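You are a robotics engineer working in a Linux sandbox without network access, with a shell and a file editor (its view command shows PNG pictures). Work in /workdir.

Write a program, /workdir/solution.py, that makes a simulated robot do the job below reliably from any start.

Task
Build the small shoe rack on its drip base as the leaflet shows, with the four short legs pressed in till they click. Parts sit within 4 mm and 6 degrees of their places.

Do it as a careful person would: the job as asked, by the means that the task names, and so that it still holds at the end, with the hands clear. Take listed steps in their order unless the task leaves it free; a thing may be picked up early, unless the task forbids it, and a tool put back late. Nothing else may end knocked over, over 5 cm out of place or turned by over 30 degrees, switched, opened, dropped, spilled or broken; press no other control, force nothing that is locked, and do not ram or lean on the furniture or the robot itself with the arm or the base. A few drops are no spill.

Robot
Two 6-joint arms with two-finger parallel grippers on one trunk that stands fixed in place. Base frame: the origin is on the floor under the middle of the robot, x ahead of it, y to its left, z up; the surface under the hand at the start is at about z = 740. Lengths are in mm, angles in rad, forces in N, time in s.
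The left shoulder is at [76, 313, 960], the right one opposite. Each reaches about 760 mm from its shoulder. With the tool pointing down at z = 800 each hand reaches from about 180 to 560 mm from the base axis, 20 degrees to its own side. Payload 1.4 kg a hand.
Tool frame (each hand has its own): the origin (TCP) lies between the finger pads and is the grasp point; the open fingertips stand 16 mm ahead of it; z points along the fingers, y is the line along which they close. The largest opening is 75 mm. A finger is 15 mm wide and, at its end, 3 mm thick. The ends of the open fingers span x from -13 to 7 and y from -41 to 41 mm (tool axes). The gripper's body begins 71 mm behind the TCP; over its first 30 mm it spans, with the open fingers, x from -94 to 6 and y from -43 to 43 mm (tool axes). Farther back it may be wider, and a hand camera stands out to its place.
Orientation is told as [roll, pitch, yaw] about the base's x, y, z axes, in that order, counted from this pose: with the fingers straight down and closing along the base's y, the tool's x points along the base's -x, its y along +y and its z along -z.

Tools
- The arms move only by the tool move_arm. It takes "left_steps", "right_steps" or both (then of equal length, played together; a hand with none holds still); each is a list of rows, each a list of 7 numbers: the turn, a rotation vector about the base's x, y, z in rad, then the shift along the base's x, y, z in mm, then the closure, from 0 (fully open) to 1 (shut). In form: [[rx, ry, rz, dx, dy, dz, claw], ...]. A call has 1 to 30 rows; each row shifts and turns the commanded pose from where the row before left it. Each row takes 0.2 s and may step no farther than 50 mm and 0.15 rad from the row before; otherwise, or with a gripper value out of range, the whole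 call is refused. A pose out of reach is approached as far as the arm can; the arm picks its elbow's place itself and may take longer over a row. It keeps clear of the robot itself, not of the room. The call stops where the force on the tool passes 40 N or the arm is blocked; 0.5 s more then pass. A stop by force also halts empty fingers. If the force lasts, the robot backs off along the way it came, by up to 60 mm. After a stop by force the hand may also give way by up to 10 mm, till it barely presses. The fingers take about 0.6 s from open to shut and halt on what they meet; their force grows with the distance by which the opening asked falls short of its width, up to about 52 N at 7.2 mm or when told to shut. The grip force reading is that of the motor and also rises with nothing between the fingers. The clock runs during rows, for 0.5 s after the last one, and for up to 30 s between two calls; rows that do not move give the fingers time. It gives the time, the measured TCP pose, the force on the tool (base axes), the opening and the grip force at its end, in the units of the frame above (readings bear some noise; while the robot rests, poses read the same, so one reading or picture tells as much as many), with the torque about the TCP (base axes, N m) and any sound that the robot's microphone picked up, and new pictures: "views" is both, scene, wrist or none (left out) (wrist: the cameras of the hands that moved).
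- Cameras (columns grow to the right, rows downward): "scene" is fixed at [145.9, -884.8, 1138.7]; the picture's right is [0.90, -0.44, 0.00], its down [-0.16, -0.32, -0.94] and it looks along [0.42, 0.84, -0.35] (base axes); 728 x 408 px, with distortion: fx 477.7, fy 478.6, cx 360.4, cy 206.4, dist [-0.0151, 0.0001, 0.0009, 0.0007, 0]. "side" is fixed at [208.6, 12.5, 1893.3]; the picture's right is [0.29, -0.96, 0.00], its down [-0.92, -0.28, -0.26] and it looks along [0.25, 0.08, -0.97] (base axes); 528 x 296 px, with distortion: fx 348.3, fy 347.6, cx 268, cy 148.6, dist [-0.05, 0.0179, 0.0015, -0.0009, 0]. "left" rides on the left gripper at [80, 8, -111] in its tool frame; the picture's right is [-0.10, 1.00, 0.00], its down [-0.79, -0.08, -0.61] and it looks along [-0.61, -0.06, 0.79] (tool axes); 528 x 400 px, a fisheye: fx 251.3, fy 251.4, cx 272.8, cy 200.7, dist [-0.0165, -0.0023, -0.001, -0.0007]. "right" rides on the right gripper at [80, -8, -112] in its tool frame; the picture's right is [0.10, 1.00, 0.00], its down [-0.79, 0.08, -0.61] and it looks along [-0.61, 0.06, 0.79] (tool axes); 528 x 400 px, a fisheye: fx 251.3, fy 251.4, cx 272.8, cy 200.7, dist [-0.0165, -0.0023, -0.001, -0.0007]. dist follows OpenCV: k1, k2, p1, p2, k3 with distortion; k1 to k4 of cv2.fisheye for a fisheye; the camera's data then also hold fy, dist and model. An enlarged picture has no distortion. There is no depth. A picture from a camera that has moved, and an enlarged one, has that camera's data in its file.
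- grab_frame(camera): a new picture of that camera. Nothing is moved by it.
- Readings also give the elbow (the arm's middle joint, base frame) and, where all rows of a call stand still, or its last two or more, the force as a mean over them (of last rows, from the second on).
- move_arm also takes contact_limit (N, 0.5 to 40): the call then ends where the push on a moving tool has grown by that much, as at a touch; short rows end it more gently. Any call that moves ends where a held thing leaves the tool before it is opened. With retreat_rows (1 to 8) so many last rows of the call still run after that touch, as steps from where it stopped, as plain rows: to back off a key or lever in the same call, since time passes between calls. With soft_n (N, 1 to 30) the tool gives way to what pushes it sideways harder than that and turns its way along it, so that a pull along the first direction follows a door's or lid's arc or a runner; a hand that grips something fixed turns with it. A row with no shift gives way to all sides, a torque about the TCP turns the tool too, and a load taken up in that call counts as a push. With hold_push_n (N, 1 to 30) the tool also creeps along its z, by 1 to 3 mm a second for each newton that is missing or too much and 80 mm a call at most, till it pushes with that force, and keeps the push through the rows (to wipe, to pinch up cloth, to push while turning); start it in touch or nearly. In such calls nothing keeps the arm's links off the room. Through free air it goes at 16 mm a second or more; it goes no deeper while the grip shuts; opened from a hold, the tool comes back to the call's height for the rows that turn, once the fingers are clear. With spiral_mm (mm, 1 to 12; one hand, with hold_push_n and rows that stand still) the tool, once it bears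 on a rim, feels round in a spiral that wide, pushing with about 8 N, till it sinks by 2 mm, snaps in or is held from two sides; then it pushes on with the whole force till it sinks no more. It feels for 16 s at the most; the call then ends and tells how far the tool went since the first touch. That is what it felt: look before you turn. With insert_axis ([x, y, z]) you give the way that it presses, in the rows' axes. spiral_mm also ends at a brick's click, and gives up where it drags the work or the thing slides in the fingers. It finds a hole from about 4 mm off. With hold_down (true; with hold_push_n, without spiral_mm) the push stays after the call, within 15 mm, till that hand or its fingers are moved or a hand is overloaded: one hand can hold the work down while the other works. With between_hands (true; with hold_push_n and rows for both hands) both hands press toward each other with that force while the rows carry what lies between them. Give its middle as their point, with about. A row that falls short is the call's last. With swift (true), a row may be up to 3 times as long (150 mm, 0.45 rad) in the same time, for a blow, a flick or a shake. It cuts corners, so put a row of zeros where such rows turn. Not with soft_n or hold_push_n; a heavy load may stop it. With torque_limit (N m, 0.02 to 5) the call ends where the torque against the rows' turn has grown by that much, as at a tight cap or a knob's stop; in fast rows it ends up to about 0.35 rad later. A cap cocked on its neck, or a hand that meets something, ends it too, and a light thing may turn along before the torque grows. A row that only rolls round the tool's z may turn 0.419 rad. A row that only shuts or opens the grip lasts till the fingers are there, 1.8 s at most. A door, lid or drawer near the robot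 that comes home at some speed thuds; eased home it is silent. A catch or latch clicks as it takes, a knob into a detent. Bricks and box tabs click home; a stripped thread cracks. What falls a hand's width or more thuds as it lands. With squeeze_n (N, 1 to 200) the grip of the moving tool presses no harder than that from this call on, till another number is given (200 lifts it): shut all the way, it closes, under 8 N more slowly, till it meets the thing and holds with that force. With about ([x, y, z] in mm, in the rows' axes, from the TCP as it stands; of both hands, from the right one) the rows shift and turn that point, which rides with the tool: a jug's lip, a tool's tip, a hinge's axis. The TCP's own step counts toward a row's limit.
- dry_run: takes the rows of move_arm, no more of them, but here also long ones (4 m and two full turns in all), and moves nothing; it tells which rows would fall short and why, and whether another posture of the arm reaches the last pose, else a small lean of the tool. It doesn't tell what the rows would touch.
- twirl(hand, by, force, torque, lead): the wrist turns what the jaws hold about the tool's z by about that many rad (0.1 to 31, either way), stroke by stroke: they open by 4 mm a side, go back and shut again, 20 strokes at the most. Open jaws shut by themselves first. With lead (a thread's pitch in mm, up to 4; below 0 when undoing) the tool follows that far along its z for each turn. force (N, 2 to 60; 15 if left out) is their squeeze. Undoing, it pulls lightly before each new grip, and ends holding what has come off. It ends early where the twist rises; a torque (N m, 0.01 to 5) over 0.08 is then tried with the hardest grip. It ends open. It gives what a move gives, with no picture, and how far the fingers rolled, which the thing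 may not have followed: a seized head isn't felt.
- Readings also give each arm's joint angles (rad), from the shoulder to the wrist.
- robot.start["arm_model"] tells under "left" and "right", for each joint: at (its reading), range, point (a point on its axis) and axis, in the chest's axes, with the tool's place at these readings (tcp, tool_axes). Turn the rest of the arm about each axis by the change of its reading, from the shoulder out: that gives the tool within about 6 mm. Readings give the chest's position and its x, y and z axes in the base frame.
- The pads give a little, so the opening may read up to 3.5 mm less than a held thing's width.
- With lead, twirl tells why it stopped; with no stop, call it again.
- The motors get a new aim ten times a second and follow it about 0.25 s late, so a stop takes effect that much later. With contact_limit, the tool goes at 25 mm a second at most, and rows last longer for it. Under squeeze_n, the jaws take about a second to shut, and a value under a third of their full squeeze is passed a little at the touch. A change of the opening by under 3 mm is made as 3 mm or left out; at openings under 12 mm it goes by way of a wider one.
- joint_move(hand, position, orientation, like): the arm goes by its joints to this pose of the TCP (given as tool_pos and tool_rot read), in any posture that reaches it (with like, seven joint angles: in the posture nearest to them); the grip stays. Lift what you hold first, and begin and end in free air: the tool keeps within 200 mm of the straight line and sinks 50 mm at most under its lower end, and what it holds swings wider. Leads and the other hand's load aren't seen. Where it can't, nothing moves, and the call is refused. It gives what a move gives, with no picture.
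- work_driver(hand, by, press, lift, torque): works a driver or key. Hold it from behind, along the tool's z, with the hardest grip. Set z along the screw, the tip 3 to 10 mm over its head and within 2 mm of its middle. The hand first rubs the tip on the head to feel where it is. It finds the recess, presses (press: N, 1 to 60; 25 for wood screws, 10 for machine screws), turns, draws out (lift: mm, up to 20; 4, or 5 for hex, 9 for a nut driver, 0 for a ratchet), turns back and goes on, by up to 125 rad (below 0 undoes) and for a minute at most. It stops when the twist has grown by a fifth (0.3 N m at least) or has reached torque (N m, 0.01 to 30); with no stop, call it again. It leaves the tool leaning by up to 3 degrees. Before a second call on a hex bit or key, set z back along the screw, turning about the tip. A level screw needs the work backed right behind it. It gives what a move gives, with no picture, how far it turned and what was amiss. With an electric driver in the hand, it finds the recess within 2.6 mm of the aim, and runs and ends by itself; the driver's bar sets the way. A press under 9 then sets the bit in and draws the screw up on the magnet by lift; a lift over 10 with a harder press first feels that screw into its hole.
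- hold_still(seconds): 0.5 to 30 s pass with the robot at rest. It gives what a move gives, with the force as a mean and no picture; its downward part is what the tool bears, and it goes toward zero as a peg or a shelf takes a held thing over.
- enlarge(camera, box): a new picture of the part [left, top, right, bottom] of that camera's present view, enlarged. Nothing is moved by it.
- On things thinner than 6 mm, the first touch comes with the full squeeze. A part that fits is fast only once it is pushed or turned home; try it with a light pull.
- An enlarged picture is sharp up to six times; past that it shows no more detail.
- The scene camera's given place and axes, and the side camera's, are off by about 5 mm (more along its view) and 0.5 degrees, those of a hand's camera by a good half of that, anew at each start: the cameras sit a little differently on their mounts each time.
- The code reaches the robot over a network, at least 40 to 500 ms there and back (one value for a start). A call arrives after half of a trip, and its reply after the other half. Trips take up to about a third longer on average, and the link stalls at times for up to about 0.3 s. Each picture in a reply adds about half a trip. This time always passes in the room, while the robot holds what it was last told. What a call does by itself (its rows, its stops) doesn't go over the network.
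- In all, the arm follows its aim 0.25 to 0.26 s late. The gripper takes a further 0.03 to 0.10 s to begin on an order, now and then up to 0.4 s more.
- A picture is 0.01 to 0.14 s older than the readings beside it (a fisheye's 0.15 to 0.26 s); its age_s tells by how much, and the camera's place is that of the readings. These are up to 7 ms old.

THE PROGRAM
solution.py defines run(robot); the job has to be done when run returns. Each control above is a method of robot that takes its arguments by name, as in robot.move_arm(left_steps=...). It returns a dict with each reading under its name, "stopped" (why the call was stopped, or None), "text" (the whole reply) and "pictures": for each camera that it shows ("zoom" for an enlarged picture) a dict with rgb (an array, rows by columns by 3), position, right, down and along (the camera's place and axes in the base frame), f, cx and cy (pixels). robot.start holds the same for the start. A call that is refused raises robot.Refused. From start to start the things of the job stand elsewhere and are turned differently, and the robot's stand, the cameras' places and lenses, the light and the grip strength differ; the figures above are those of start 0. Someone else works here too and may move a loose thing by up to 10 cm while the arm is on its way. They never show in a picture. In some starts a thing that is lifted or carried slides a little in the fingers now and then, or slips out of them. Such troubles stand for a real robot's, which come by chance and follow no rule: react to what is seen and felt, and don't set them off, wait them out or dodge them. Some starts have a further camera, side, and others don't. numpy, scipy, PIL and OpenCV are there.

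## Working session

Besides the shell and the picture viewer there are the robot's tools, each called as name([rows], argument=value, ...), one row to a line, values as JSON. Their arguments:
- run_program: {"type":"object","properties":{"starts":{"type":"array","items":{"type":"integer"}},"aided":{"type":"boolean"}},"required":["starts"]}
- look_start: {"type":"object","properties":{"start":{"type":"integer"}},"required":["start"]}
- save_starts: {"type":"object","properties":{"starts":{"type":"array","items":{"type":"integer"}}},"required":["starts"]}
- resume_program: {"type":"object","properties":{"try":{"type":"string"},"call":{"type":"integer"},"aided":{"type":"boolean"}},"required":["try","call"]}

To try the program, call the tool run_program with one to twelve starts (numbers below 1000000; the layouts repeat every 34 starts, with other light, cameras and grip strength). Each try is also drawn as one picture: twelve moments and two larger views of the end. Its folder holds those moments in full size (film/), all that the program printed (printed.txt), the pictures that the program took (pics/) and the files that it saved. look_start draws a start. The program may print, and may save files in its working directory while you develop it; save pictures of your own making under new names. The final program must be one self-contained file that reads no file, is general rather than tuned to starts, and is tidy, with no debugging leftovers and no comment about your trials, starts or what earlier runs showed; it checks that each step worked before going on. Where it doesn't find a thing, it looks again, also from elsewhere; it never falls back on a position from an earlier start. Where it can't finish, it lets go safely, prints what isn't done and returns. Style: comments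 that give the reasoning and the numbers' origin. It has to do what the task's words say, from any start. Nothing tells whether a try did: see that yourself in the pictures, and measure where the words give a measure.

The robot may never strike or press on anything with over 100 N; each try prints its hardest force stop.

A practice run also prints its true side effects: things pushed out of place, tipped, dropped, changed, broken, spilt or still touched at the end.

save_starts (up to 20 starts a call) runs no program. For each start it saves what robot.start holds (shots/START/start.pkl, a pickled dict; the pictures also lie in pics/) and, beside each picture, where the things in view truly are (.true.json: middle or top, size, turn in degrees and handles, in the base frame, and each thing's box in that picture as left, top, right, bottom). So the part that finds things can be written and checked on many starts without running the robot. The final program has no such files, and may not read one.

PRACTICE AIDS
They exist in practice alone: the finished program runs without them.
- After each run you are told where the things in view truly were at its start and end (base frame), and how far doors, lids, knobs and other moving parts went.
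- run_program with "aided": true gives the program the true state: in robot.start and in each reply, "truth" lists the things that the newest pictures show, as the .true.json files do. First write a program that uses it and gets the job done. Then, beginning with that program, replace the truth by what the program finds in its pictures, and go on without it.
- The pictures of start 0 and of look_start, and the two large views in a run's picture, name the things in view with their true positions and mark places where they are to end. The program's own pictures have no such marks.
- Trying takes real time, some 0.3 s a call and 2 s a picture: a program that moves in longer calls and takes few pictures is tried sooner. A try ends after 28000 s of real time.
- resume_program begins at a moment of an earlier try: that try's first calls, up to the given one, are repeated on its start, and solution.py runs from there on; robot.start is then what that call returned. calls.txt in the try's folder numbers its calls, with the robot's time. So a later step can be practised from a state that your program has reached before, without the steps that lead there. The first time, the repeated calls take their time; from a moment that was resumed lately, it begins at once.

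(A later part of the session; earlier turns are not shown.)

View /workdir/tmp/a.png

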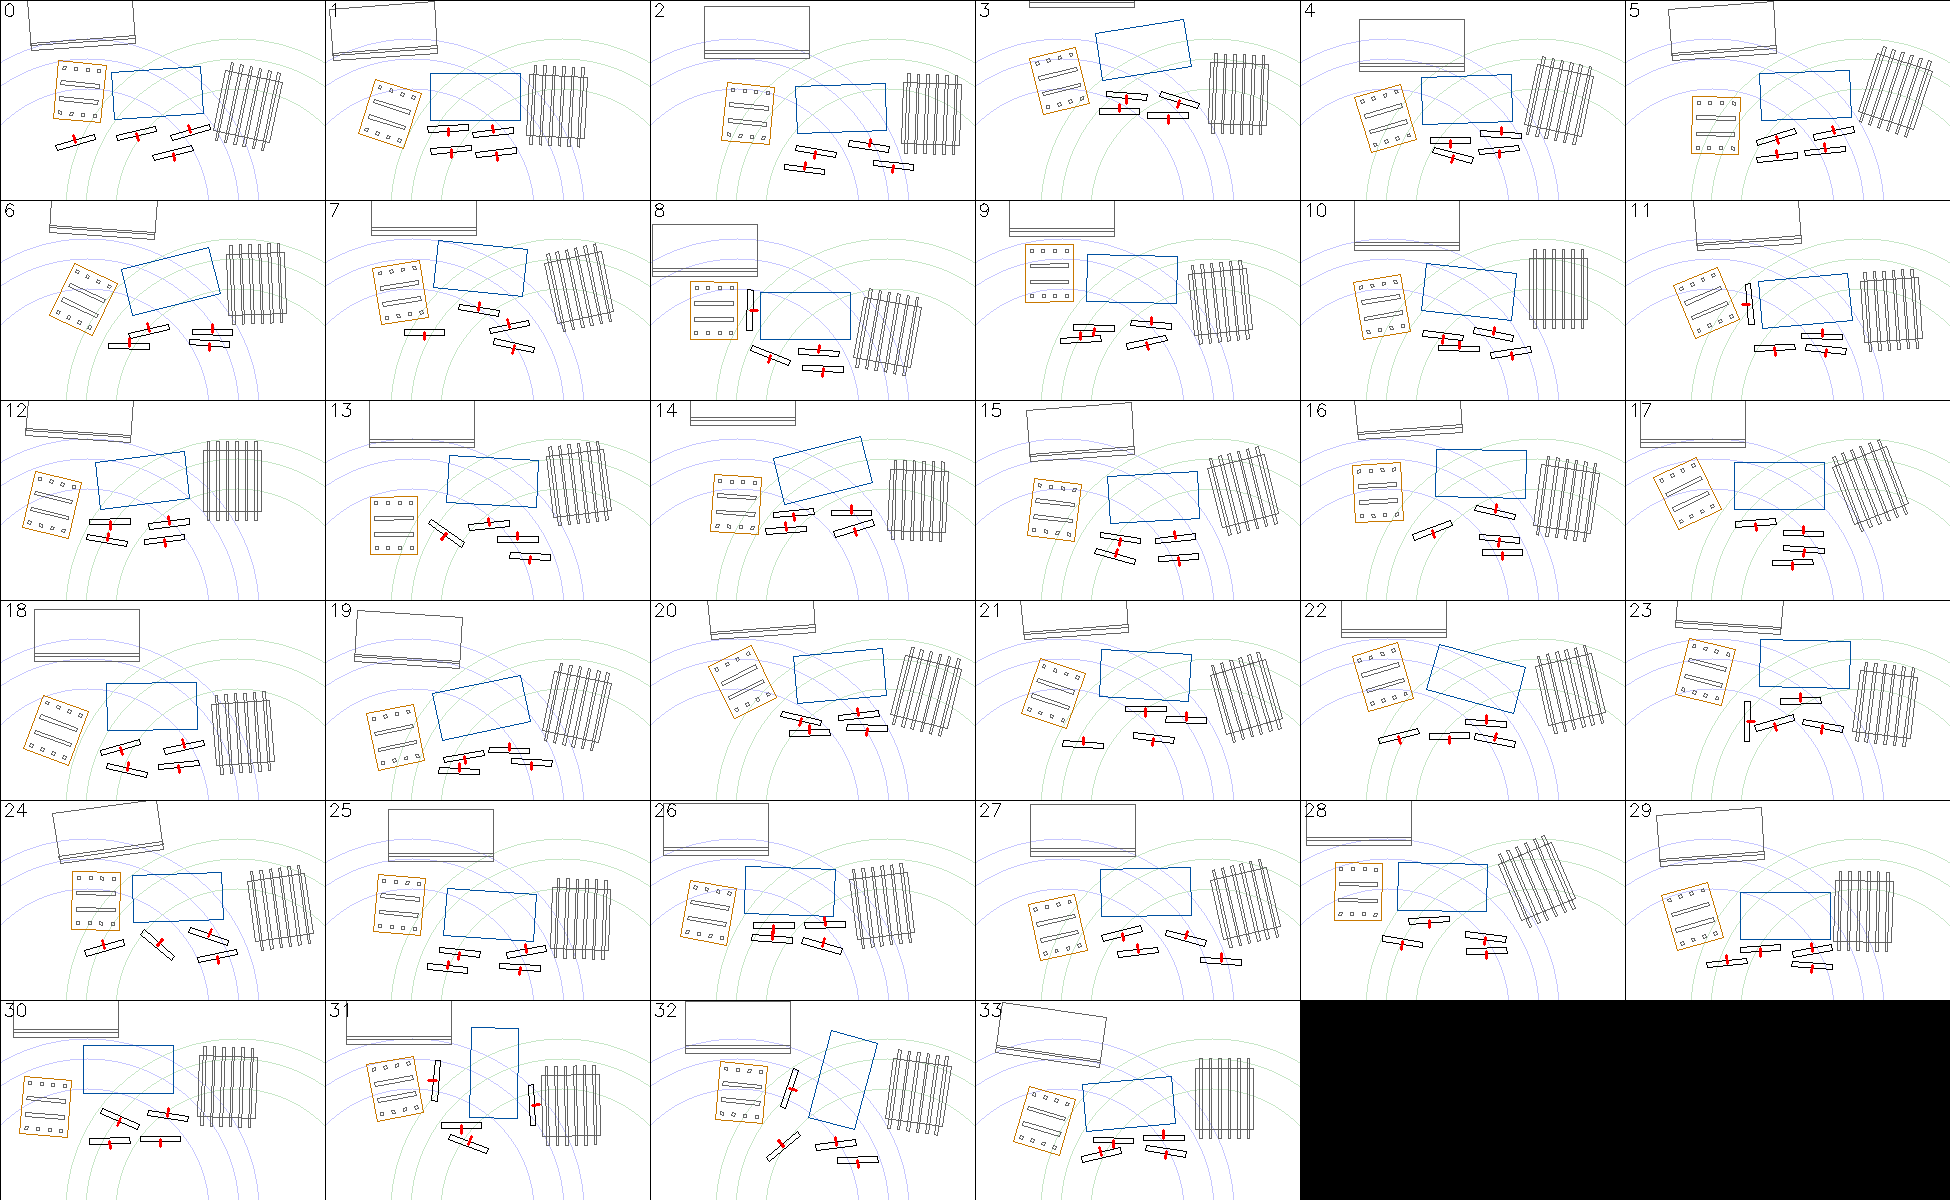

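run_program(starts=[1,7,15,25], aided=true)

```text
start 1: the program ran to its end; ended at 1688 s after 706 calls; force stops 0; side effects: none; picture: runs/024_start1/film.png
truly, at the start (base frame, mm): drip base middle [512.0, 48.0, 754.0], turned -90.0 degrees; long post middle [551.0, 430.0, 811.0], turned -108.0 degrees; long post middle [537.0, 386.0, 811.0], turned -108.0 degrees; long post middle [523.0, 341.0, 811.0], turned -108.0 degrees; long post middle [509.0, 297.0, 811.0], turned -108.0 degrees; side bar middle [301.0, 145.0, 762.0], turned -175.0 degrees; side bar middle [289.0, -35.0, 762.0], turned -173.0 degrees; shelf rod middle [480.0, -183.0, 763.0], turned -3.0 degrees; shelf rod middle [478.0, -221.0, 763.0], turned -3.0 degrees; shelf rod middle [476.0, -259.0, 763.0], turned -3.0 degrees; side bar middle [386.0, 157.0, 762.0], turned -177.0 degrees; side bar middle [369.0, -23.0, 762.0], turned 6.0 degrees; shelf rod middle [475.0, -297.0, 763.0], turned -3.0 degrees; shelf rod middle [473.0, -335.0, 763.0], turned -3.0 degrees; shelf rod middle [471.0, -373.0, 763.0], turned -3.0 degrees; hoop handle middle [411.0, 402.0, 784.0], turned -18.0 degrees
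truly, at the end (base frame, mm): drip base middle [513.0, 48.0, 754.0], turned -90.0 degrees; long post middle [443.0, -107.0, 877.0], turned -162.0 degrees; long post middle [443.0, 203.0, 877.0], turned -135.0 degrees; long post middle [583.0, -107.0, 877.0], turned -165.0 degrees; long post middle [583.0, 203.0, 877.0], turned -120.0 degrees; side bar middle [513.0, -107.0, 810.0], turned 90.0 degrees; side bar middle [513.0, 203.0, 810.0], turned -90.0 degrees; shelf rod middle [552.0, 47.0, 951.0], turned 90.0 degrees; shelf rod middle [473.0, 49.0, 817.0], turned 90.0 degrees; shelf rod middle [472.0, 47.0, 951.0], turned 90.0 degrees; side bar middle [513.0, 203.0, 944.0], turned -90.0 degrees; side bar middle [512.0, -107.0, 944.0], turned 90.0 degrees; shelf rod middle [513.0, 48.0, 951.0], turned 90.0 degrees; shelf rod middle [553.0, 48.0, 817.0], turned 90.0 degrees; shelf rod middle [513.0, 49.0, 817.0], turned 90.0 degrees; hoop handle middle [513.0, 203.0, 984.0], turned -90.0 degrees
                                                                                                                                                                                                                                                                                                                                                                                                                                                                                                                                                                                                                                                                                                                                                                                                                                                                                                                                                                                                                                                                                                                                                                                                                                                                                                                                                                                                                                      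                                                                                                                                                                                                                                                                                                                                                                                                                                                                                                                                                                                                                                                                                                                                                                                                                                                                                                                                                                                                                                                                                                                                                         DONE

start 7: the program ran to its end; ended at 1753 s after 665 calls; force stops 0; side effects: none; picture: runs/024_start7/film.png
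truly, at the start (base frame, mm): drip base middle [626.0, 29.0, 754.0], turned 84.0 degrees; long post middle [607.0, 430.0, 811.0], turned -81.0 degrees; long post middle [614.0, 384.0, 811.0], turned -81.0 degrees; long post middle [621.0, 338.0, 811.0], turned -81.0 degrees; long post middle [628.0, 292.0, 811.0], turned -81.0 degrees; side bar middle [459.0, 35.0, 762.0], turned -9.0 degrees; side bar middle [317.0, -106.0, 762.0], turned 168.0 degrees; shelf rod middle [530.0, -274.0, 763.0], turned 12.0 degrees; shelf rod middle [538.0, -311.0, 763.0], turned 12.0 degrees; shelf rod middle [546.0, -348.0, 763.0], turned 12.0 degrees; side bar middle [371.0, 253.0, 762.0], turned -180.0 degrees; side bar middle [392.0, -88.0, 762.0], turned 12.0 degrees; shelf rod middle [554.0, -386.0, 763.0], turned 12.0 degrees; shelf rod middle [561.0, -423.0, 763.0], turned 12.0 degrees; shelf rod middle [569.0, -460.0, 763.0], turned 12.0 degrees; hoop handle middle [494.0, 342.0, 784.0], turned 9.0 degrees
truly, at the end (base frame, mm): drip base middle [626.0, 29.0, 754.0], turned 84.0 degrees; long post middle [680.0, -133.0, 877.0], turned -92.0 degrees; long post middle [711.0, 175.0, 877.0], turned -96.0 degrees; long post middle [541.0, -118.0, 877.0], turned -126.0 degrees; long post middle [572.0, 190.0, 877.0], turned -80.0 degrees; side bar middle [611.0, -125.0, 944.0], turned 84.0 degrees; side bar middle [642.0, 183.0, 810.0], turned -96.0 degrees; shelf rod middle [666.0, 24.0, 817.0], turned 84.0 degrees; shelf rod middle [626.0, 27.0, 817.0], turned 84.0 degrees; shelf rod middle [626.0, 27.0, 951.0], turned 84.0 degrees; side bar middle [611.0, -126.0, 810.0], turned 84.0 degrees; side bar middle [642.0, 182.0, 944.0], turned -96.0 degrees; shelf rod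 middle [586.0, 32.0, 951.0], turned 84.0 degrees; shelf rod middle [587.0, 32.0, 817.0], turned 84.0 degrees; shelf rod middle [666.0, 23.0, 951.0], turned 84.0 degrees; hoop handle middle [642.0, 181.0, 984.0], turned 84.0 degrees
                                                                                                                                                                                                                                                                                                                                                                                                                                                                                                                                                                                                                                                                                                                                                                                                                                                                                                                                                                                                                                                                                                                                                                                                                                                                                                                                                                                                                                                                                                                                                                                                                                                                                                                                                                                                                                                                                                                                                                                                                                                                                                                                                                                                                                                       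                                                                                                                                                                                                                                                                                                                                        DONE

start 15: the program ran to its end; ended at 562 s after 254 calls; force stops 0; side effects: none; picture: runs/024_start15/film.png
truly, at the start (base frame, mm): drip base middle [510.0, -65.0, 754.0], turned -87.0 degrees; long post middle [558.0, 391.0, 811.0], turned -97.0 degrees; long post middle [552.0, 345.0, 811.0], turned -97.0 degrees; long post middle [546.0, 299.0, 811.0], turned -97.0 degrees; long post middle [541.0, 252.0, 811.0], turned -97.0 degrees; side bar middle [274.0, 89.0, 762.0], turned -15.0 degrees; side bar middle [269.0, -164.0, 762.0], turned -176.0 degrees; shelf rod middle [513.0, -331.0, 763.0], turned 14.0 degrees; shelf rod middle [522.0, -368.0, 763.0], turned 14.0 degrees; shelf rod middle [531.0, -405.0, 763.0], turned 14.0 degrees; side bar middle [348.0, 68.0, 762.0], turned 172.0 degrees; side bar middle [345.0, -152.0, 762.0], turned 7.0 degrees; shelf rod middle [540.0, -442.0, 763.0], turned 14.0 degrees; shelf rod middle [549.0, -479.0, 763.0], turned 14.0 degrees; shelf rod middle [559.0, -515.0, 763.0], turned 14.0 degrees; hoop handle middle [425.0, 337.0, 784.0], turned -7.0 degrees
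truly, at the end (base frame, mm): drip base middle [510.0, -64.0, 754.0], turned -87.0 degrees; long post middle [558.0, 391.0, 811.0], turned -97.0 degrees; long post middle [552.0, 345.0, 811.0], turned -97.0 degrees; long post middle [547.0, 299.0, 811.0], turned -97.0 degrees; long post middle [541.0, 252.0, 811.0], turned -97.0 degrees; side bar middle [274.0, 89.0, 762.0], turned -15.0 degrees; side bar middle [502.0, 91.0, 810.0], turned -87.0 degrees; shelf rod middle [555.0, -49.0, 823.0], turned 91.0 degrees; shelf rod middle [525.0, -375.0, 763.0], turned 14.0 degrees; shelf rod middle [534.0, -412.0, 763.0], turned 14.0 degrees; side bar middle [518.0, -219.0, 810.0], turned 93.0 degrees; side bar middle [345.0, -152.0, 762.0], turned 7.0 degrees; shelf rod middle [543.0, -448.0, 763.0], turned 14.0 degrees; shelf rod middle [552.0, -485.0, 763.0], turned 14.0 degrees; shelf rod middle [561.0, -522.0, 763.0], turned 14.0 degrees; hoop handle middle [425.0, 337.0, 784.0], turned -7.0 degrees
                                                                                                                                                                                                                                                                                                                                                                                                                                                                                                                                                                                                                                                                                                                                                                                                                                                                                                                                                                                                                                                                                                                                                                                                                                                                                                                                                                                                                                    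                                                                                                                                                                                                                                                                                                                                                                                                                                                                                                                                                                                                                                                                                                                                                                                                                                                                                                                                                                                                                                                                                                                            Trouble("a rod isn't in its place")

start 25: the program ran to its end; ended at 1453 s after 641 calls; force stops 1, the hardest at 41 N; side effects: tr bar00 is still touched; picture: runs/024_start25/film.png
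truly, at the start (base frame, mm): drip base middle [441.0, -11.0, 754.0], turned -94.0 degrees; long post middle [576.0, 413.0, 811.0], turned -95.0 degrees; long post middle [572.0, 367.0, 811.0], turned -95.0 degrees; long post middle [568.0, 320.0, 811.0], turned -95.0 degrees; long post middle [563.0, 274.0, 811.0], turned -95.0 degrees; side bar middle [226.0, 160.0, 762.0], turned -6.0 degrees; side bar middle [231.0, -130.0, 762.0], turned 176.0 degrees; shelf rod middle [427.0, -278.0, 763.0], turned -2.0 degrees; shelf rod middle [426.0, -316.0, 763.0], turned -2.0 degrees; shelf rod middle [424.0, -354.0, 763.0], turned -2.0 degrees; side bar middle [291.0, 111.0, 762.0], turned 173.0 degrees; side bar middle [292.0, -156.0, 762.0], turned 10.0 degrees; shelf rod middle [423.0, -392.0, 763.0], turned -2.0 degrees; shelf rod middle [422.0, -430.0, 763.0], turned -2.0 degrees; shelf rod middle [421.0, -468.0, 763.0], turned -2.0 degrees; hoop handle middle [445.0, 355.0, 784.0], turned -5.0 degrees
truly, at the end (base frame, mm): drip base middle [442.0, -13.0, 754.0], turned -94.0 degrees; long post middle [501.0, -172.0, 877.0], turned -154.0 degrees; long post middle [523.0, 137.0, 877.0], turned -124.0 degrees; long post middle [361.0, -162.0, 877.0], turned -174.0 degrees; long post middle [383.0, 146.0, 877.0], turned -109.0 degrees; side bar middle [298.0, -131.0, 839.0], turned -150.0 degrees; side bar middle [453.0, 142.0, 944.0], turned -94.0 degrees; shelf rod middle [442.0, -11.0, 817.0], turned 86.0 degrees; shelf rod middle [482.0, -14.0, 817.0], turned 86.0 degrees; shelf rod middle [424.0, -354.0, 763.0], turned -2.0 degrees; side bar middle [453.0, 142.0, 810.0], turned -94.0 degrees; side bar middle [432.0, -167.0, 810.0], turned 86.0 degrees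; shelf rod middle [423.0, -392.0, 763.0], turned -2.0 degrees; shelf rod middle [402.0, -9.0, 817.0], turned 86.0 degrees; shelf rod middle [421.0, -468.0, 763.0], turned -2.0 degrees; hoop handle middle [445.0, 355.0, 784.0], turned -5.0 degrees
                                                                                                                                                                                                                                                                                                                                                                                                                                                                                                                                                                                                                                                                                                                                                                                                                                                                                                                                                                                                                                                                                                                                                                                                                                                                                                                                                                                                                                                                                                                                                                                                                                                                                                                                                                                                                                                                                                                                                                                                                                                                                                                                                                                                                                        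                                                                                                                                                                                                                                                                                                                        Trouble("a bar isn't in its place")
```

View /workdir/runs/024_start1/film.png

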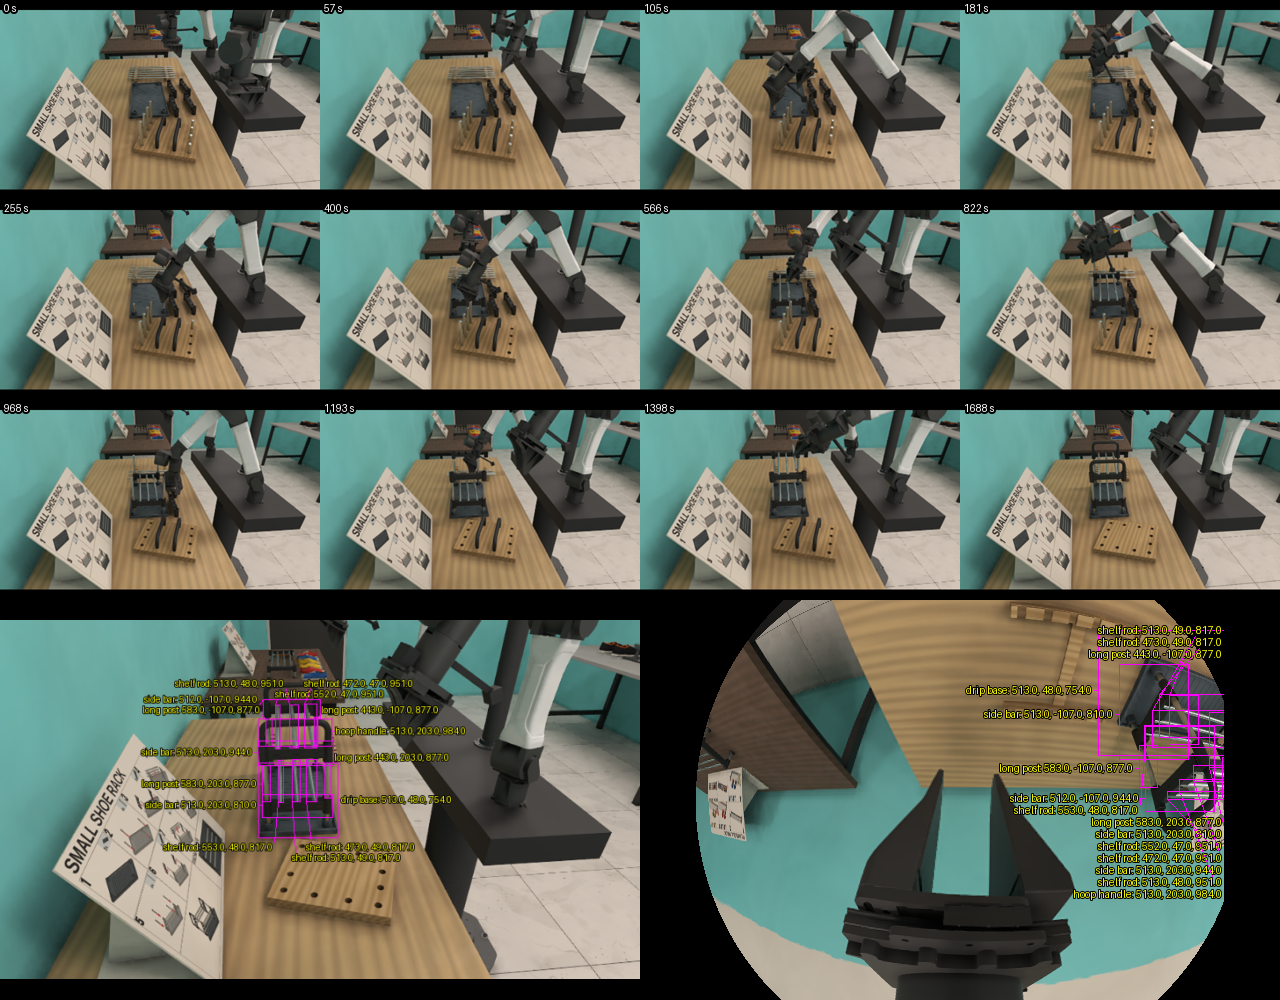

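```bash
cd /workdir; for s in 1 7 15 25; do echo "### $s"; grep -E "^==|TROUBLE|vs truth|PLACED|\* in |slid|!!" runs/024_start$s/printed.txt | cut -c1-150 | awk '{printf "%s | ", $0} /PLACED|TROUBLE/{print ""}' | tr -s ' ' | cut -c1-420; echo; grep CHECKPOINT runs/024_start$s/printed.txt | tail -1; done
```

```text
### 1
 vs truth base [-1.3 -5.5] -0.9 | vs truth leaflet [3.0 -8.8] 0.8 | vs truth bar [-1.9 -3.9] -1.1 | vs truth holder [3.6 -3.8] -0.7 | vs truth rest [-7.4 -6.2] -0.7 | vs truth bar [0.1 -3.6] -0.7 | vs truth bar [0.4 -2.0] -0.8 | vs truth bar [-2.9 -2.1] -0.7 | == leg cost 0.8 left [ 0. 0. 42.] z[ 0.64 0. -0.77] | [51] !! heard: snap | * in [-0.6 1.5 -1. ] | == leg cost 1.1 left [ 0. 0. 42.] z[ 0.77 0. -0.64] | [85] !
== bar cost 0.8 right [ 0. 0. 27.] z[ 0. -0.5 -0.87] | * in [ 0.5 1.7 -1.7] [ 0.4 1.7 -0.9] | * PLACED bar 0.74 [ 0. -0.8 -0. ] [-0.2 -0.8 -0.9] | 
== rod cost 0.7 right [-0. -1. 3.] z[ 0. 0.5 -0.87] | * in [ 0.8 -0.2 -1.4] [ 2.2 -0.2 -1.2] | * PLACED rod 0.74 [ 0. 0.7 -0.7] [ 0.1 0.7 -0.2] | 
== rod cost 0.8 right [-0. -1. 3.] z[ 0. 0.5 -0.87] | * in [ 0.4 0.7 -2.7] [ 0.1 0.7 -0.9] | * PLACED rod 0.76 [-0.9 0.2 -0.5] [-0.7 0.2 0.2] | 
== rod cost 0.8 right [-0. -1. 3.] z[ 0. 0.5 -0.87] | find grip slid [469. 38.] -76 hit 1/1 worst 0.00 | * in [-1.7 0.8 -0.3] [-1.7 0.8 0.5] | * PLACED rod 0.58 [-0.5 0.1 -2.5] [-0.8 0.1 -3.2] | 
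== post cost 0.6 left [ 0. 0. 94.] z[ 0.64 0. -0.77] | * in [0.2 0.8 0.2] | * PLACED post 0.87 [ 0.2 -0. 0.6] | 
== post cost 1.1 left [ 0. 0. 94.] z[ 0.87 0. -0.5 ] | * in [-0.7 -0.2 -1. ] | * PLACED post 0.92 [0.1 0.2 0.3] | 
== post cost 0.6 left [ 0. 0. 94.] z[ 0.5 0. -0.87] | * in [-0.4 -0.2 -0.2] | * PLACED post 0.90 [ 0.2 0. -0.4] | 
== post cost 0.6 left [ 0. 0. 94.] z[ 0.64 0. -0.77] | * in [-0.1 0.3 -0.8] | * PLACED post 0.86 [-0. 0.1 1.3] | 
== bar cost 1.5 left [ 0. 20. 27.] z[ 0. 0.34 -0.94] | * in [ 0.2 0.6 -0.3] [0.9 0.6 0.2] | * PLACED bar 0.76 [-0.8 -0.7 -0.9] [ 1.6 -0.7 -0.2] | 
== bar cost 2.5 left [ 0. 40. 27.] z[ 0. -0.77 -0.64] | find grip slid [ 468. -110.] 177 hit 1/1 worst 0.00 | find grip slid [ 467. -109.] 177 hit 1/1 worst 0.00 | find grip slid [ 477. -117.] -179 hit 0/1 worst 0.00 | * in [-4.4 0.2 19.5] [-0.8 -0.1 11.7] | * in [-5.2 -1.8 -1.4] [-4.6 -1.8 -0. ] | * PLACED bar 0.70 [ 2.1 -2.6 0.8] [-0.2 -2.7 0.2] | 
== rod cost 1.4 right [-0. -1. 3.] z[ 0. 0.5 -0.87] | * in [ 2.1 2. -0.9] [0.7 2. 0.7] | * PLACED rod 0.76 [-0.5 1.7 1.9] [-0.1 1.7 0.8] | 
== rod cost 1.4 right [-0. -2. 2.] z[ 0. 0.64 -0.77] | * in [1.8 4.8 5.7] [ 2.2 4.8 12.7] | * in [ 2.2 1.1 -0.3] [2.7 1.1 0.1] | * PLACED rod 0.73 [-1.2 1.3 1. ] [0.2 1.3 0.1] | 
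== rod cost 1.5 right [-0. -1. 3.] z[ 0. 0.5 -0.87] | * in [ 0.5 -0.2 -1.2] [ 0.2 -0.2 -0.2] | * PLACED rod 0.79 [-0.8 -0.8 2. ] [-0. -0.8 0.3] | 
== handle cost 0.8 left [ 0. 0. 67.] z[ 0. 0.5 -0.87] | * in [-0.4 2. -1.2] [-0.7 2. -1.2] | * PLACED handle 0.84 [ 0.6 0.2 -0.8] [-0.2 0.2 -0.7] | 
== handle cost 2.2 left [ 0. 0. 67.] z[ 0.13 0.87 -0.48] | * in [-3.2 -0. -1.1] [-2.2 -0. -1.3] | * PLACED handle 0.72 [ 0.4 -0.4 5.5] [-0.1 -0.4 5.3] | 
TROUBLE the handle doesn't sit in its place | 
== handle cost 0.8 right [ 0. 0. 67.] z[ 0. 0.64 -0.77] | * in [ 2.1 -0.3 -1.3] [ 1.3 -0.3 -1.7] | * PLACED handle 0.75 [0.8 0.7 5.8] [0.3 0.7 4.9] | 
TROUBLE the handle doesn't sit in its place | 
== handle cost 0.8 right [ 0. 0. 67.] z[ 0. 0.64 -0.77] | * in [-1. -4.3 0.3] [-0.3 -4.3 -1.1] | * PLACED handle 0.80 [-0.4 -0.2 -0.4] [ 0.3 -0.2 -1.3] | 

CHECKPOINT call 679 t 1625.8 pics 176 cpu 135
### 7
 vs truth base [-1.0 6.1] 0.5 | vs truth leaflet [-1.4 9.5] -0.9 | vs truth bar [-0.6 5.3] 0.8 | vs truth rest [0.9 4.4] -0.5 | vs truth bar [-3.1 5.9] 0.4 | vs truth holder [-2.4 6.5] 0.3 | vs truth bar [0.6 4.6] 0.7 | vs truth bar [0.9 3.7] 0.1 | == leg cost 1.0 left [ 0. 0. 42.] z[ 0.77 0. -0.64] | [45] !! heard: snap | * in [ 1.5 -2.1 -5.7] | == leg cost 5.6 left [ 0. 0. 42.] z[ 0.5 0. -0.87] | == leg cost 2.0 ri
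== bar cost 1.1 right [ 0. 0. 27.] z[ 0. -0.77 -0.64] | find grip slid [ 609. -120.] 175 hit 1/1 worst 0.00 | find grip slid [ 609. -120.] 175 hit 1/1 worst 0.00 | find grip slid [ 613. -115.] 173 hit 1/1 worst 0.00 | * in [ 5.8 -2. 20.5] [ 4.2 -2. 20.7] | * in [ 1.2 0.7 -0.3] [ 0.5 0.7 -0.4] | * PLACED bar 0.62 [0.1 0.6 0.2] [-0.2 0.6 -0.8] | 
== rod cost 0.8 right [-0. -1. 3.] z[ 0. 0.5 -0.87] | * in [ 2.6 0. -1.1] [ 2.4 0. -0.8] | * PLACED rod 0.68 [-0.2 -0.1 0.3] [-0.2 -0.1 -0.4] | 
== rod cost 0.8 right [-0. -1. 3.] z[ 0. 0.5 -0.87] | * in [ 0.8 2.5 -1.4] [ 1. 2.5 -1.7] | * PLACED rod 0.63 [-0.7 2.3 0.2] [-0. 2.3 -0.3] | 
== rod cost 0.8 right [-0. -1. 3.] z[ 0. 0.5 -0.87] | * in [0.8 1.3 2. ] [1.1 1.3 0.1] | * PLACED rod 0.69 [-1. 2.4 -0.1] [-1. 2.4 -1.1] | 
== post cost 1.0 left [ 0. 0. 110.] z[ 0.87 0. -0.5 ] | * in [ 0.5 1.5 -2.2] | * PLACED post 0.89 [-0.4 0.6 -0.2] | 
== post cost 2.9 left [ 0. 0. 110.] z[ 0.98 0. -0.17] | * in [-4.6 -3.8 -1.7] | * PLACED post 0.92 [-0.6 0.1 -0.8] | 
== post cost 0.6 left [ 0. 0. 94.] z[ 0.64 0. -0.77] | * in [-0.3 -0.3 0.1] | * PLACED post 0.90 [ 0.4 -0.1 0.6] | 
== post cost 0.8 left [ 0. 0. 94.] z[ 0.77 0. -0.64] | * in [-0.7 -1.2 0.2] | * PLACED post 0.92 [ 0.2 -0.1 0.1] | 
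== turn bar cost 1.6 right [ 0. 0. 27.] z[ 0. 0.34 -0.94] -> [ 467. -150.] -120 | [411] !! the right forearm leant on something, up to 4 N | [412] !! the right forearm leant on something, up to 5 N | [413] !! the right forearm leant on something, up to 8 N | [414] !! the right forearm leant on something, up to 8 N | [415] !! the right forearm leant on something, up to 5 N | [416] !! the right forearm leant on somethi
== bar cost 1.0 left [ 0. 0. 27.] z[ 0. 0.77 -0.64] | find grip slid [638. 185.] 175 hit 1/1 worst 0.00 | find grip slid [636. 185.] 174 hit 1/1 worst 0.00 | * in [ 0.1 2. -1.4] [ 0. 2. -0.5] | * PLACED bar 0.62 [1.4 0.4 0.6] [-1.1 0.3 1.5] | 
== turn bar cost 1.7 left [ 0. 0. 27.] z[ 0. -0.34 -0.94] -> [450. 150.] 135 | == bar cost 1.0 right [ 0. 0. 27.] z[ 0. -0.77 -0.64] | find grip slid [ 611. -117.] 175 hit 1/1 worst 0.00 | * in [ 2.2 -0.2 0.6] [ 1.2 -0.3 0.7] | * PLACED bar 0.65 [-0. -1.7 2.9] [-0.1 -1.7 1.3] | 
== rod cost 1.0 right [-0. -1. 3.] z[ 0. 0.34 -0.94] | * in [-2.7 -0.7 0.1] [-2.2 -0.7 -0.5] | * PLACED rod 0.85 [-0.1 1.4 1.4] [ 0.1 1.4 -2. ] | 
== rod cost 1.5 right [-0. -1. 3.] z[ 0. 0.5 -0.87] | * in [ 1.5 1.3 -1.3] [1.7 1.3 0.5] | * PLACED rod 0.80 [-0.1 2.4 0.6] [ 1.3 2.4 -1.9] | 
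== rod cost 1.5 right [-0. -1. 3.] z[ 0. 0.5 -0.87] | * in [ 0.1 0.4 -1.1] [1. 0.4 0.7] | * PLACED rod 0.68 [0.2 1.6 0.5] [ 0.9 1.6 -2.1] | 
== handle cost 1.6 left [ 0. 0. 67.] z[ 0. 0.77 -0.64] | * in [ 1.2 2.7 -1.5] [ 1.7 2.7 -1.2] | * PLACED handle 0.88 [ 0.6 0.2 -1.3] [ 0.2 0.2 -0.7] | 
== handle cost 6.3 left [ 0. -35. 67.] z[ 0. 0.5 -0.87] | == handle cost 1.5 right [ 0. -35. 67.] z[-0.13 0.87 -0.48] HANDOVER [ 330. 0. 1060.] z[ 0.43 -0.75 -0.5 ] [ 0. -35. 67.] z[-0.13 0.87 -0.48] | * in [ 2.3 -2.7 -1. ] [ 1.6 -2.7 -2. ] | * PLACED handle 0.88 [ 0.4 -0.6 -0.6] [ 0.8 -0.6 -1.9] | 

CHECKPOINT call 624 t 1633.5 pics 146 cpu 115
### 15
 vs truth base [0.4 4.4] 0.1 | vs truth leaflet [2.2 12.9] 1.9 | vs truth bar [-0.3 2.6] 0.4 | vs truth rest [2.1 2.8] -0.4 | vs truth bar [0.3 3.4] -0.0 | vs truth bar [-0.5 2.8] 0.4 | vs truth bar [0.7 0.2] 0.1 | vs truth holder [0.5 5.2] -0.1 | == leg cost 1.0 right [ 0. 0. 42.] z[ 0.77 0. -0.64] | [50] !! heard: snap | * in [ 1.2 1. -2. ] | == leg cost 0.8 left [ 0. 0. 42.] z[ 0.64 0. -0.77] | [74] !! heard: snap
== bar cost 0.9 left [ 0. 0. 27.] z[ 0. 0.5 -0.87] | find grip slid [501. 97.] -177 hit 1/1 worst 0.00 | * in [ 0.4 -1.2 -0. ] [ 0.2 -1.2 0.3] | * PLACED bar 0.70 [ 0.1 0.6 -0.6] [0.1 0.6 0.5] | 
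== rod cost 0.8 right [-0. -1. 3.] z[ 0. 0.34 -0.94] | find grip slid [560. -54.] -78 hit 1/1 worst 0.00 | * in [5.5 1.5 0.5] [12.5 1.4 -1.4] | * PLACED rod 0.39 [1.1 2. 1.5] [-0.1 2. 2.1] | 
TROUBLE the rod doesn't sit in its place | 
== rod cost 1.5 left [-0. -2. 2.] z[ 0. 0.64 -0.77] | TROUBLE the rod isn't where it was | 
== rod cost 1.5 left [-0. -2. 2.] z[ 0. 0.64 -0.77] | TROUBLE the rod isn't where it was | 
== rod cost 1.5 left [-0. -2. 2.] z[ 0. 0.64 -0.77] | TROUBLE the rod isn't where it was | 
== rod cost 1.5 left [-0. -2. 2.] z[ 0. 0.64 -0.77] | TROUBLE the rod isn't where it was | 
== rod cost 1.5 left [-0. -2. 2.] z[ 0. 0.64 -0.77] | TROUBLE the rod isn't where it was | 

CHECKPOINT call 250 t 557.3 pics 65 cpu 54
### 25
 vs truth base [-7.2 4.0] 1.2 | vs truth leaflet [-13.6 11.3] -0.8 | vs truth bar [-4.2 2.1] 1.1 | vs truth bar [-8.2 3.1] 0.9 | vs truth holder [-12.1 5.4] 0.8 | vs truth rest [-4.0 2.5] 1.1 | vs truth bar [-9.7 1.7] 1.2 | vs truth bar [-4.8 0.7] 0.5 | == leg cost 0.8 left [ 0. 0. 42.] z[ 0.64 0. -0.77] | [57] !! heard: snap | * in [-0.2 1.8 -3.5] | == leg cost 1.0 left [ 0. 0. 42.] z[ 0.64 0. -0.77] | * in [-4.5 -3
 * in [-5.6 -2.8 16.8] | * in [-3.1 -4.9 15.5] | * in [-2.8 -3.7 15. ] | [226] !! heard: snap | * in [-3.4 5.9 -9. ] | == leg cost 0.9 left [ 0. 0. 42.] z[ 0.5 0. -0.87] | [255] !! heard: snap | * in [-0.8 2.2 -1.9] | == leg cost 0.9 left [ 0. 0. 42.] z[ 0.64 0. -0.77] | [279] !! heard: snap | * in [-0.4 2.2 -0.3] | == bar cost 0.9 left [ 0. 0. 27.] z[ 0. 0.34 -0.94] | [291] !! stopped in row 3 (left hand): the force
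== bar cost 0.9 left [ 0. 0. 27.] z[ 0. 0.34 -0.94] | * in [-0.6 -1.3 -0.9] [-0.6 -1.3 -1.2] | * PLACED bar 0.69 [ 0.3 0.2 -0.1] [0.5 0.2 0.5] | 
== bar cost 1.2 left [ 0. 0. 27.] z[ 0. -0.77 -0.64] | * in [-0.9 1. -2.4] [-0.4 1. -1.9] | * PLACED bar 0.62 [-0.7 0.5 -0.1] [-0.3 0.5 -1.2] | 
== rod cost 0.7 right [-0. -1. 3.] z[ 0. 0.5 -0.87] | * in [1.3 4.2 7.5] [5.5 4.2 8.5] | * in [-0.8 -1.1 2.3] [-0.5 -1.1 0.1] | * PLACED rod 0.66 [-1.1 0.4 -0.3] [-0.7 0.4 -0.1] | 
== rod cost 0.8 right [-0. -1. 3.] z[ 0. 0.34 -0.94] | find grip slid [430. -16.] -88 hit 1/1 worst 0.00 | * in [-1.9 -1. 2.5] [-1.1 -1. 0.5] | * PLACED rod 0.59 [-1.3 0.3 -3.4] [-0.5 0.3 -0. ] | 
== rod cost 0.8 right [-0. -1. 3.] z[ 0. 0.34 -0.94] | * in [-1.8 -2.2 0.5] [-0. -2.2 -1.2] | * PLACED rod 0.58 [-1. 0.3 -3.5] [-0.3 0.2 0.2] | 
== post cost 0.6 left [ 0. 0. 94.] z[ 0.64 0. -0.77] | * in [ 0.7 1.3 -0.1] | * PLACED post 0.87 [ 0.1 0.1 -0.2] | 
== post cost 0.8 left [ 0. 0. 94.] z[ 0.77 0. -0.64] | * in [-0.4 -0.4 -1.8] | * PLACED post 0.90 [ 0.2 -0.4 0.1] | 
== post cost 0.6 left [ 0. 0. 94.] z[ 0.5 0. -0.87] | * in [ 1.5 -0.3 0.8] | * PLACED post 0.85 [ 0.5 -0. -0.3] | 
== post cost 0.6 left [ 0. 0. 94.] z[ 0.64 0. -0.77] | * in [-0.1 0.7 -0.8] | * PLACED post 0.81 [-0.1 -0.1 0.9] | 
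== turn bar cost 2.8 right [ 0. -20. 27.] z[ 0. -0.17 -0.98] -> [304. -50.] 180 | == bar cost 0.8 left [ 0. 0. 27.] z[ 0. 0.5 -0.87] | find grip slid [440. 146.] 177 hit 1/1 worst 0.00 | * in [-0.1 2. -0.2] [0.8 2. 0.4] | * PLACED bar 0.70 [ 0.4 3.8 -1.5] [-1.3 3.8 -0.5] | 
== turn bar cost 8.1 right [ 0. 20. 27.] z[ 0. 0.17 -0.98] -> [ 255. -150.] -150 | [626] !! the right forearm leant on something, up to 12 N | [627] !! the right forearm leant on something, up to 12 N | TROUBLE the right arm fell short | 
 [628] !! the right forearm leant on something, up to 4 N | TROUBLE the bar can't be brought to its place as it is held | 
TROUBLE the bar can't be brought to its place as it is held | 
TROUBLE the bar can't be brought to its place as it is held | 
TROUBLE the bar can't be brought to its place as it is held | 
TROUBLE the bar can't be brought to its place as it is held | 

CHECKPOINT call 639 t 1450.2 pics 165 cpu 127
```

```bash
cd /workdir && grep -n -B12 -A14 "\[411\] !!" runs/024_start7/printed.txt | cut -c1-200; grep -n -B10 -A6 "\[626\] !!" runs/024_start25/printed.txt | cut -c1-200; ls runs/024_start7/film runs/024_start25/film
```

```text
643-    [401] open r 36 -> 35.9 [2.2 3.3 -3.0 -0.6 0.3 -0.0]
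644-    [402] go r [391.4 -82.1 807.0] err [-0.2 -1.5 -0.9 0.1 0.2 -0.2] q [0.54 0.6  1.74 0.7  0.32 1.28] t 1070.6
645-      find hand fit [392. -85.] -78 hit 458/595 worst 0.00
646-  [403] look48 x1 r[1.3 -1.0 0.8 -0.2 -0.4 -0.0] bar:0.86[-0.6 -1.3 0.0 0.0 0.0 -0.0] base:0.86[0.0 0.2 0.0 0.0 0.0 -0.0] 0.5s
647-    [404] line r [391.0 -83.5 767.0] err [-0.8 -0.2 0.5 -0.0 0.2 0.0] F [ 0. -0.  1.] 
648-    [405] open r 0 -> 21.3 [-0.1 0.1 -0.1 -0.0 -0.0 0.1]
649-    [406] line r [390.2 -83.6 803.4] err [-2.2 -1.1 -3.2 -0.3 0.8 0.1] F [-1.  0. -1.] 
650-    [407] go r [467.0 -150.0 803.4] err [0.0 0.0 1.2 -0.2 -0.2 0.2] q [ 0.39  0.69  1.6   0.64 -0.31 -0.83] t 1085.0
651-      find hand fit [ 468. -151.] 150 hit 468/634 worst 0.00
652-  [408] look49 x1 r[0.7 -1.4 3.6 -0.2 0.4 0.1] base:0.84[1.0 0.4 0.0 0.0 0.0 0.3] held 0.82[-0.4 0.0 0.5 0.2 0.2 0.1] 0.5s
653-    [409] line r [466.5 -149.7 773.4] err [6.6 2.5 5.3 0.8 -1.6 -0.1] F [-1. -1.  0.] 
654-    [410] shake r [466.5 -149.7 773.4] err [8.3 3.3 4.6 0.7 -2.0 0.1] F [-2. -1.  1.] ()
655:   [411] !! the right forearm leant on something, up to 4 N
656-    [411] shake r [466.5 -149.7 773.4] err [5.4 2.6 6.0 0.4 -1.3 0.1] F [2. 1. 1.] ()
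657-   [412] !! the right forearm leant on something, up to 5 N
658-    [412] shake r [466.5 -149.7 773.4] err [5.9 2.2 4.9 0.7 -1.3 -0.1] F [-1. -1.  0.] ()
659-   [413] !! the right forearm leant on something, up to 8 N
660-    [413] line r [466.5 -149.7 764.4] err [12.9 5.9 10.4 1.4 -3.1 0.3] F [ 0. -1.  3.] 
661-   [414] !! the right forearm leant on something, up to 8 N
662-   [415] !! the right forearm leant on something, up to 5 N
663-    [415] open r 36 -> 35.4 [0.4 -0.5 -0.1 -0.0 -0.1 -0.1]
664-   [416] !! the right forearm leant on something, up to 5 N
665-TROUBLE the right arm fell short
666-CHECKPOINT call 419 t 1112.2 pics 95 cpu 79
667-== bar cost 1.0 left [ 0.  0. 27.] z[ 0.    0.77 -0.64] 
668-    [421] open l 36 -> 35.6 [0.1 0.0 0.3 0.1 0.0 -0.0]
669-    [422] go l [466.7 -135.1 803.3] err [1.5 -1.6 3.0 -0.6 -0.2 0.1] q [-0.9   0.92  1.41 -0.05  0.3   0.28] t 1124.7
983-      find bar face [218. 160.] 176 hit 123/80 worst 15.17
984-      find hand fit [222. 166.] -95 hit 382/499 worst 0.00
985-  [618] look79 x2 r[0.7 -0.5 -6.6 -0.9 -0.4 -0.2] bar:0.79[-4.1 2.2 0.0 0.0 0.0 -0.7] base:0.81[-0.7 -0.5 0.0 0.0 0.0 -0.1] 1.4s
986-    [619] line r [215.9 182.0 767.0] err [1.1 3.6 2.7 0.6 -0.2 -0.1] F [-0. -3.  0.] 
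987-    [620] shake r [215.9 182.0 767.0] err [0.9 -0.2 1.2 -0.2 0.0 -0.1] F [-2. -4.  1.] ()
988-    [621] open r 0 -> 21.4 [-0.3 0.3 0.2 -0.0 0.0 0.0]
989-    [622] line r [216.5 182.1 804.4] err [0.4 -1.1 -7.2 -0.2 0.1 0.1] F [ 1.  1. -2.] 
990-    [624] go r [265.3 -167.5 804.4] err [-1.7 -2.5 -7.7 1.0 -0.2 -0.2] q [ 0.48  0.19  2.41  0.54 -0.16 -1.48] t 1429.8
991-      find hand fit [ 264. -168.] 119 hit 257/364 worst 0.00
992-  [625] look80 x1 r[0.2 2.1 -1.1 0.3 -1.7 -0.3] base:0.75[-0.1 -0.2 0.0 0.0 0.0 0.1] held 0.83[-0.7 0.1 -0.2 0.0 -0.3 0.6] 0.5s
993:   [626] !! the right forearm leant on something, up to 12 N
994-   [627] !! the right forearm leant on something, up to 12 N
995-TROUBLE the right arm fell short
996-   [628] !! the right forearm leant on something, up to 4 N
997-    [630] line r [298.7 -144.5 815.8] err [0.8 -0.6 -1.0 0.6 -0.6 0.0] F [-0.  0. -1.] 
998-CHECKPOINT call 630 t 1438.2 pics 165 cpu 127
999-TROUBLE the bar can't be brought to its place as it is held
runs/024_start25/film:
00_0s.png
01_58s.png
02_97s.png
03_164s.png
04_232s.png
05_362s.png
06_499s.png
07_727s.png
08_851s.png
09_1056s.png
10_1239s.png
11_1453s.png

runs/024_start7/film:
00_0s.png
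01_59s.png
02_103s.png
03_179s.png
04_288s.png
05_406s.png
06_628s.png
07_829s.png
08_1023s.png
09_1266s.png
10_1480s.png
11_1753s.png
```

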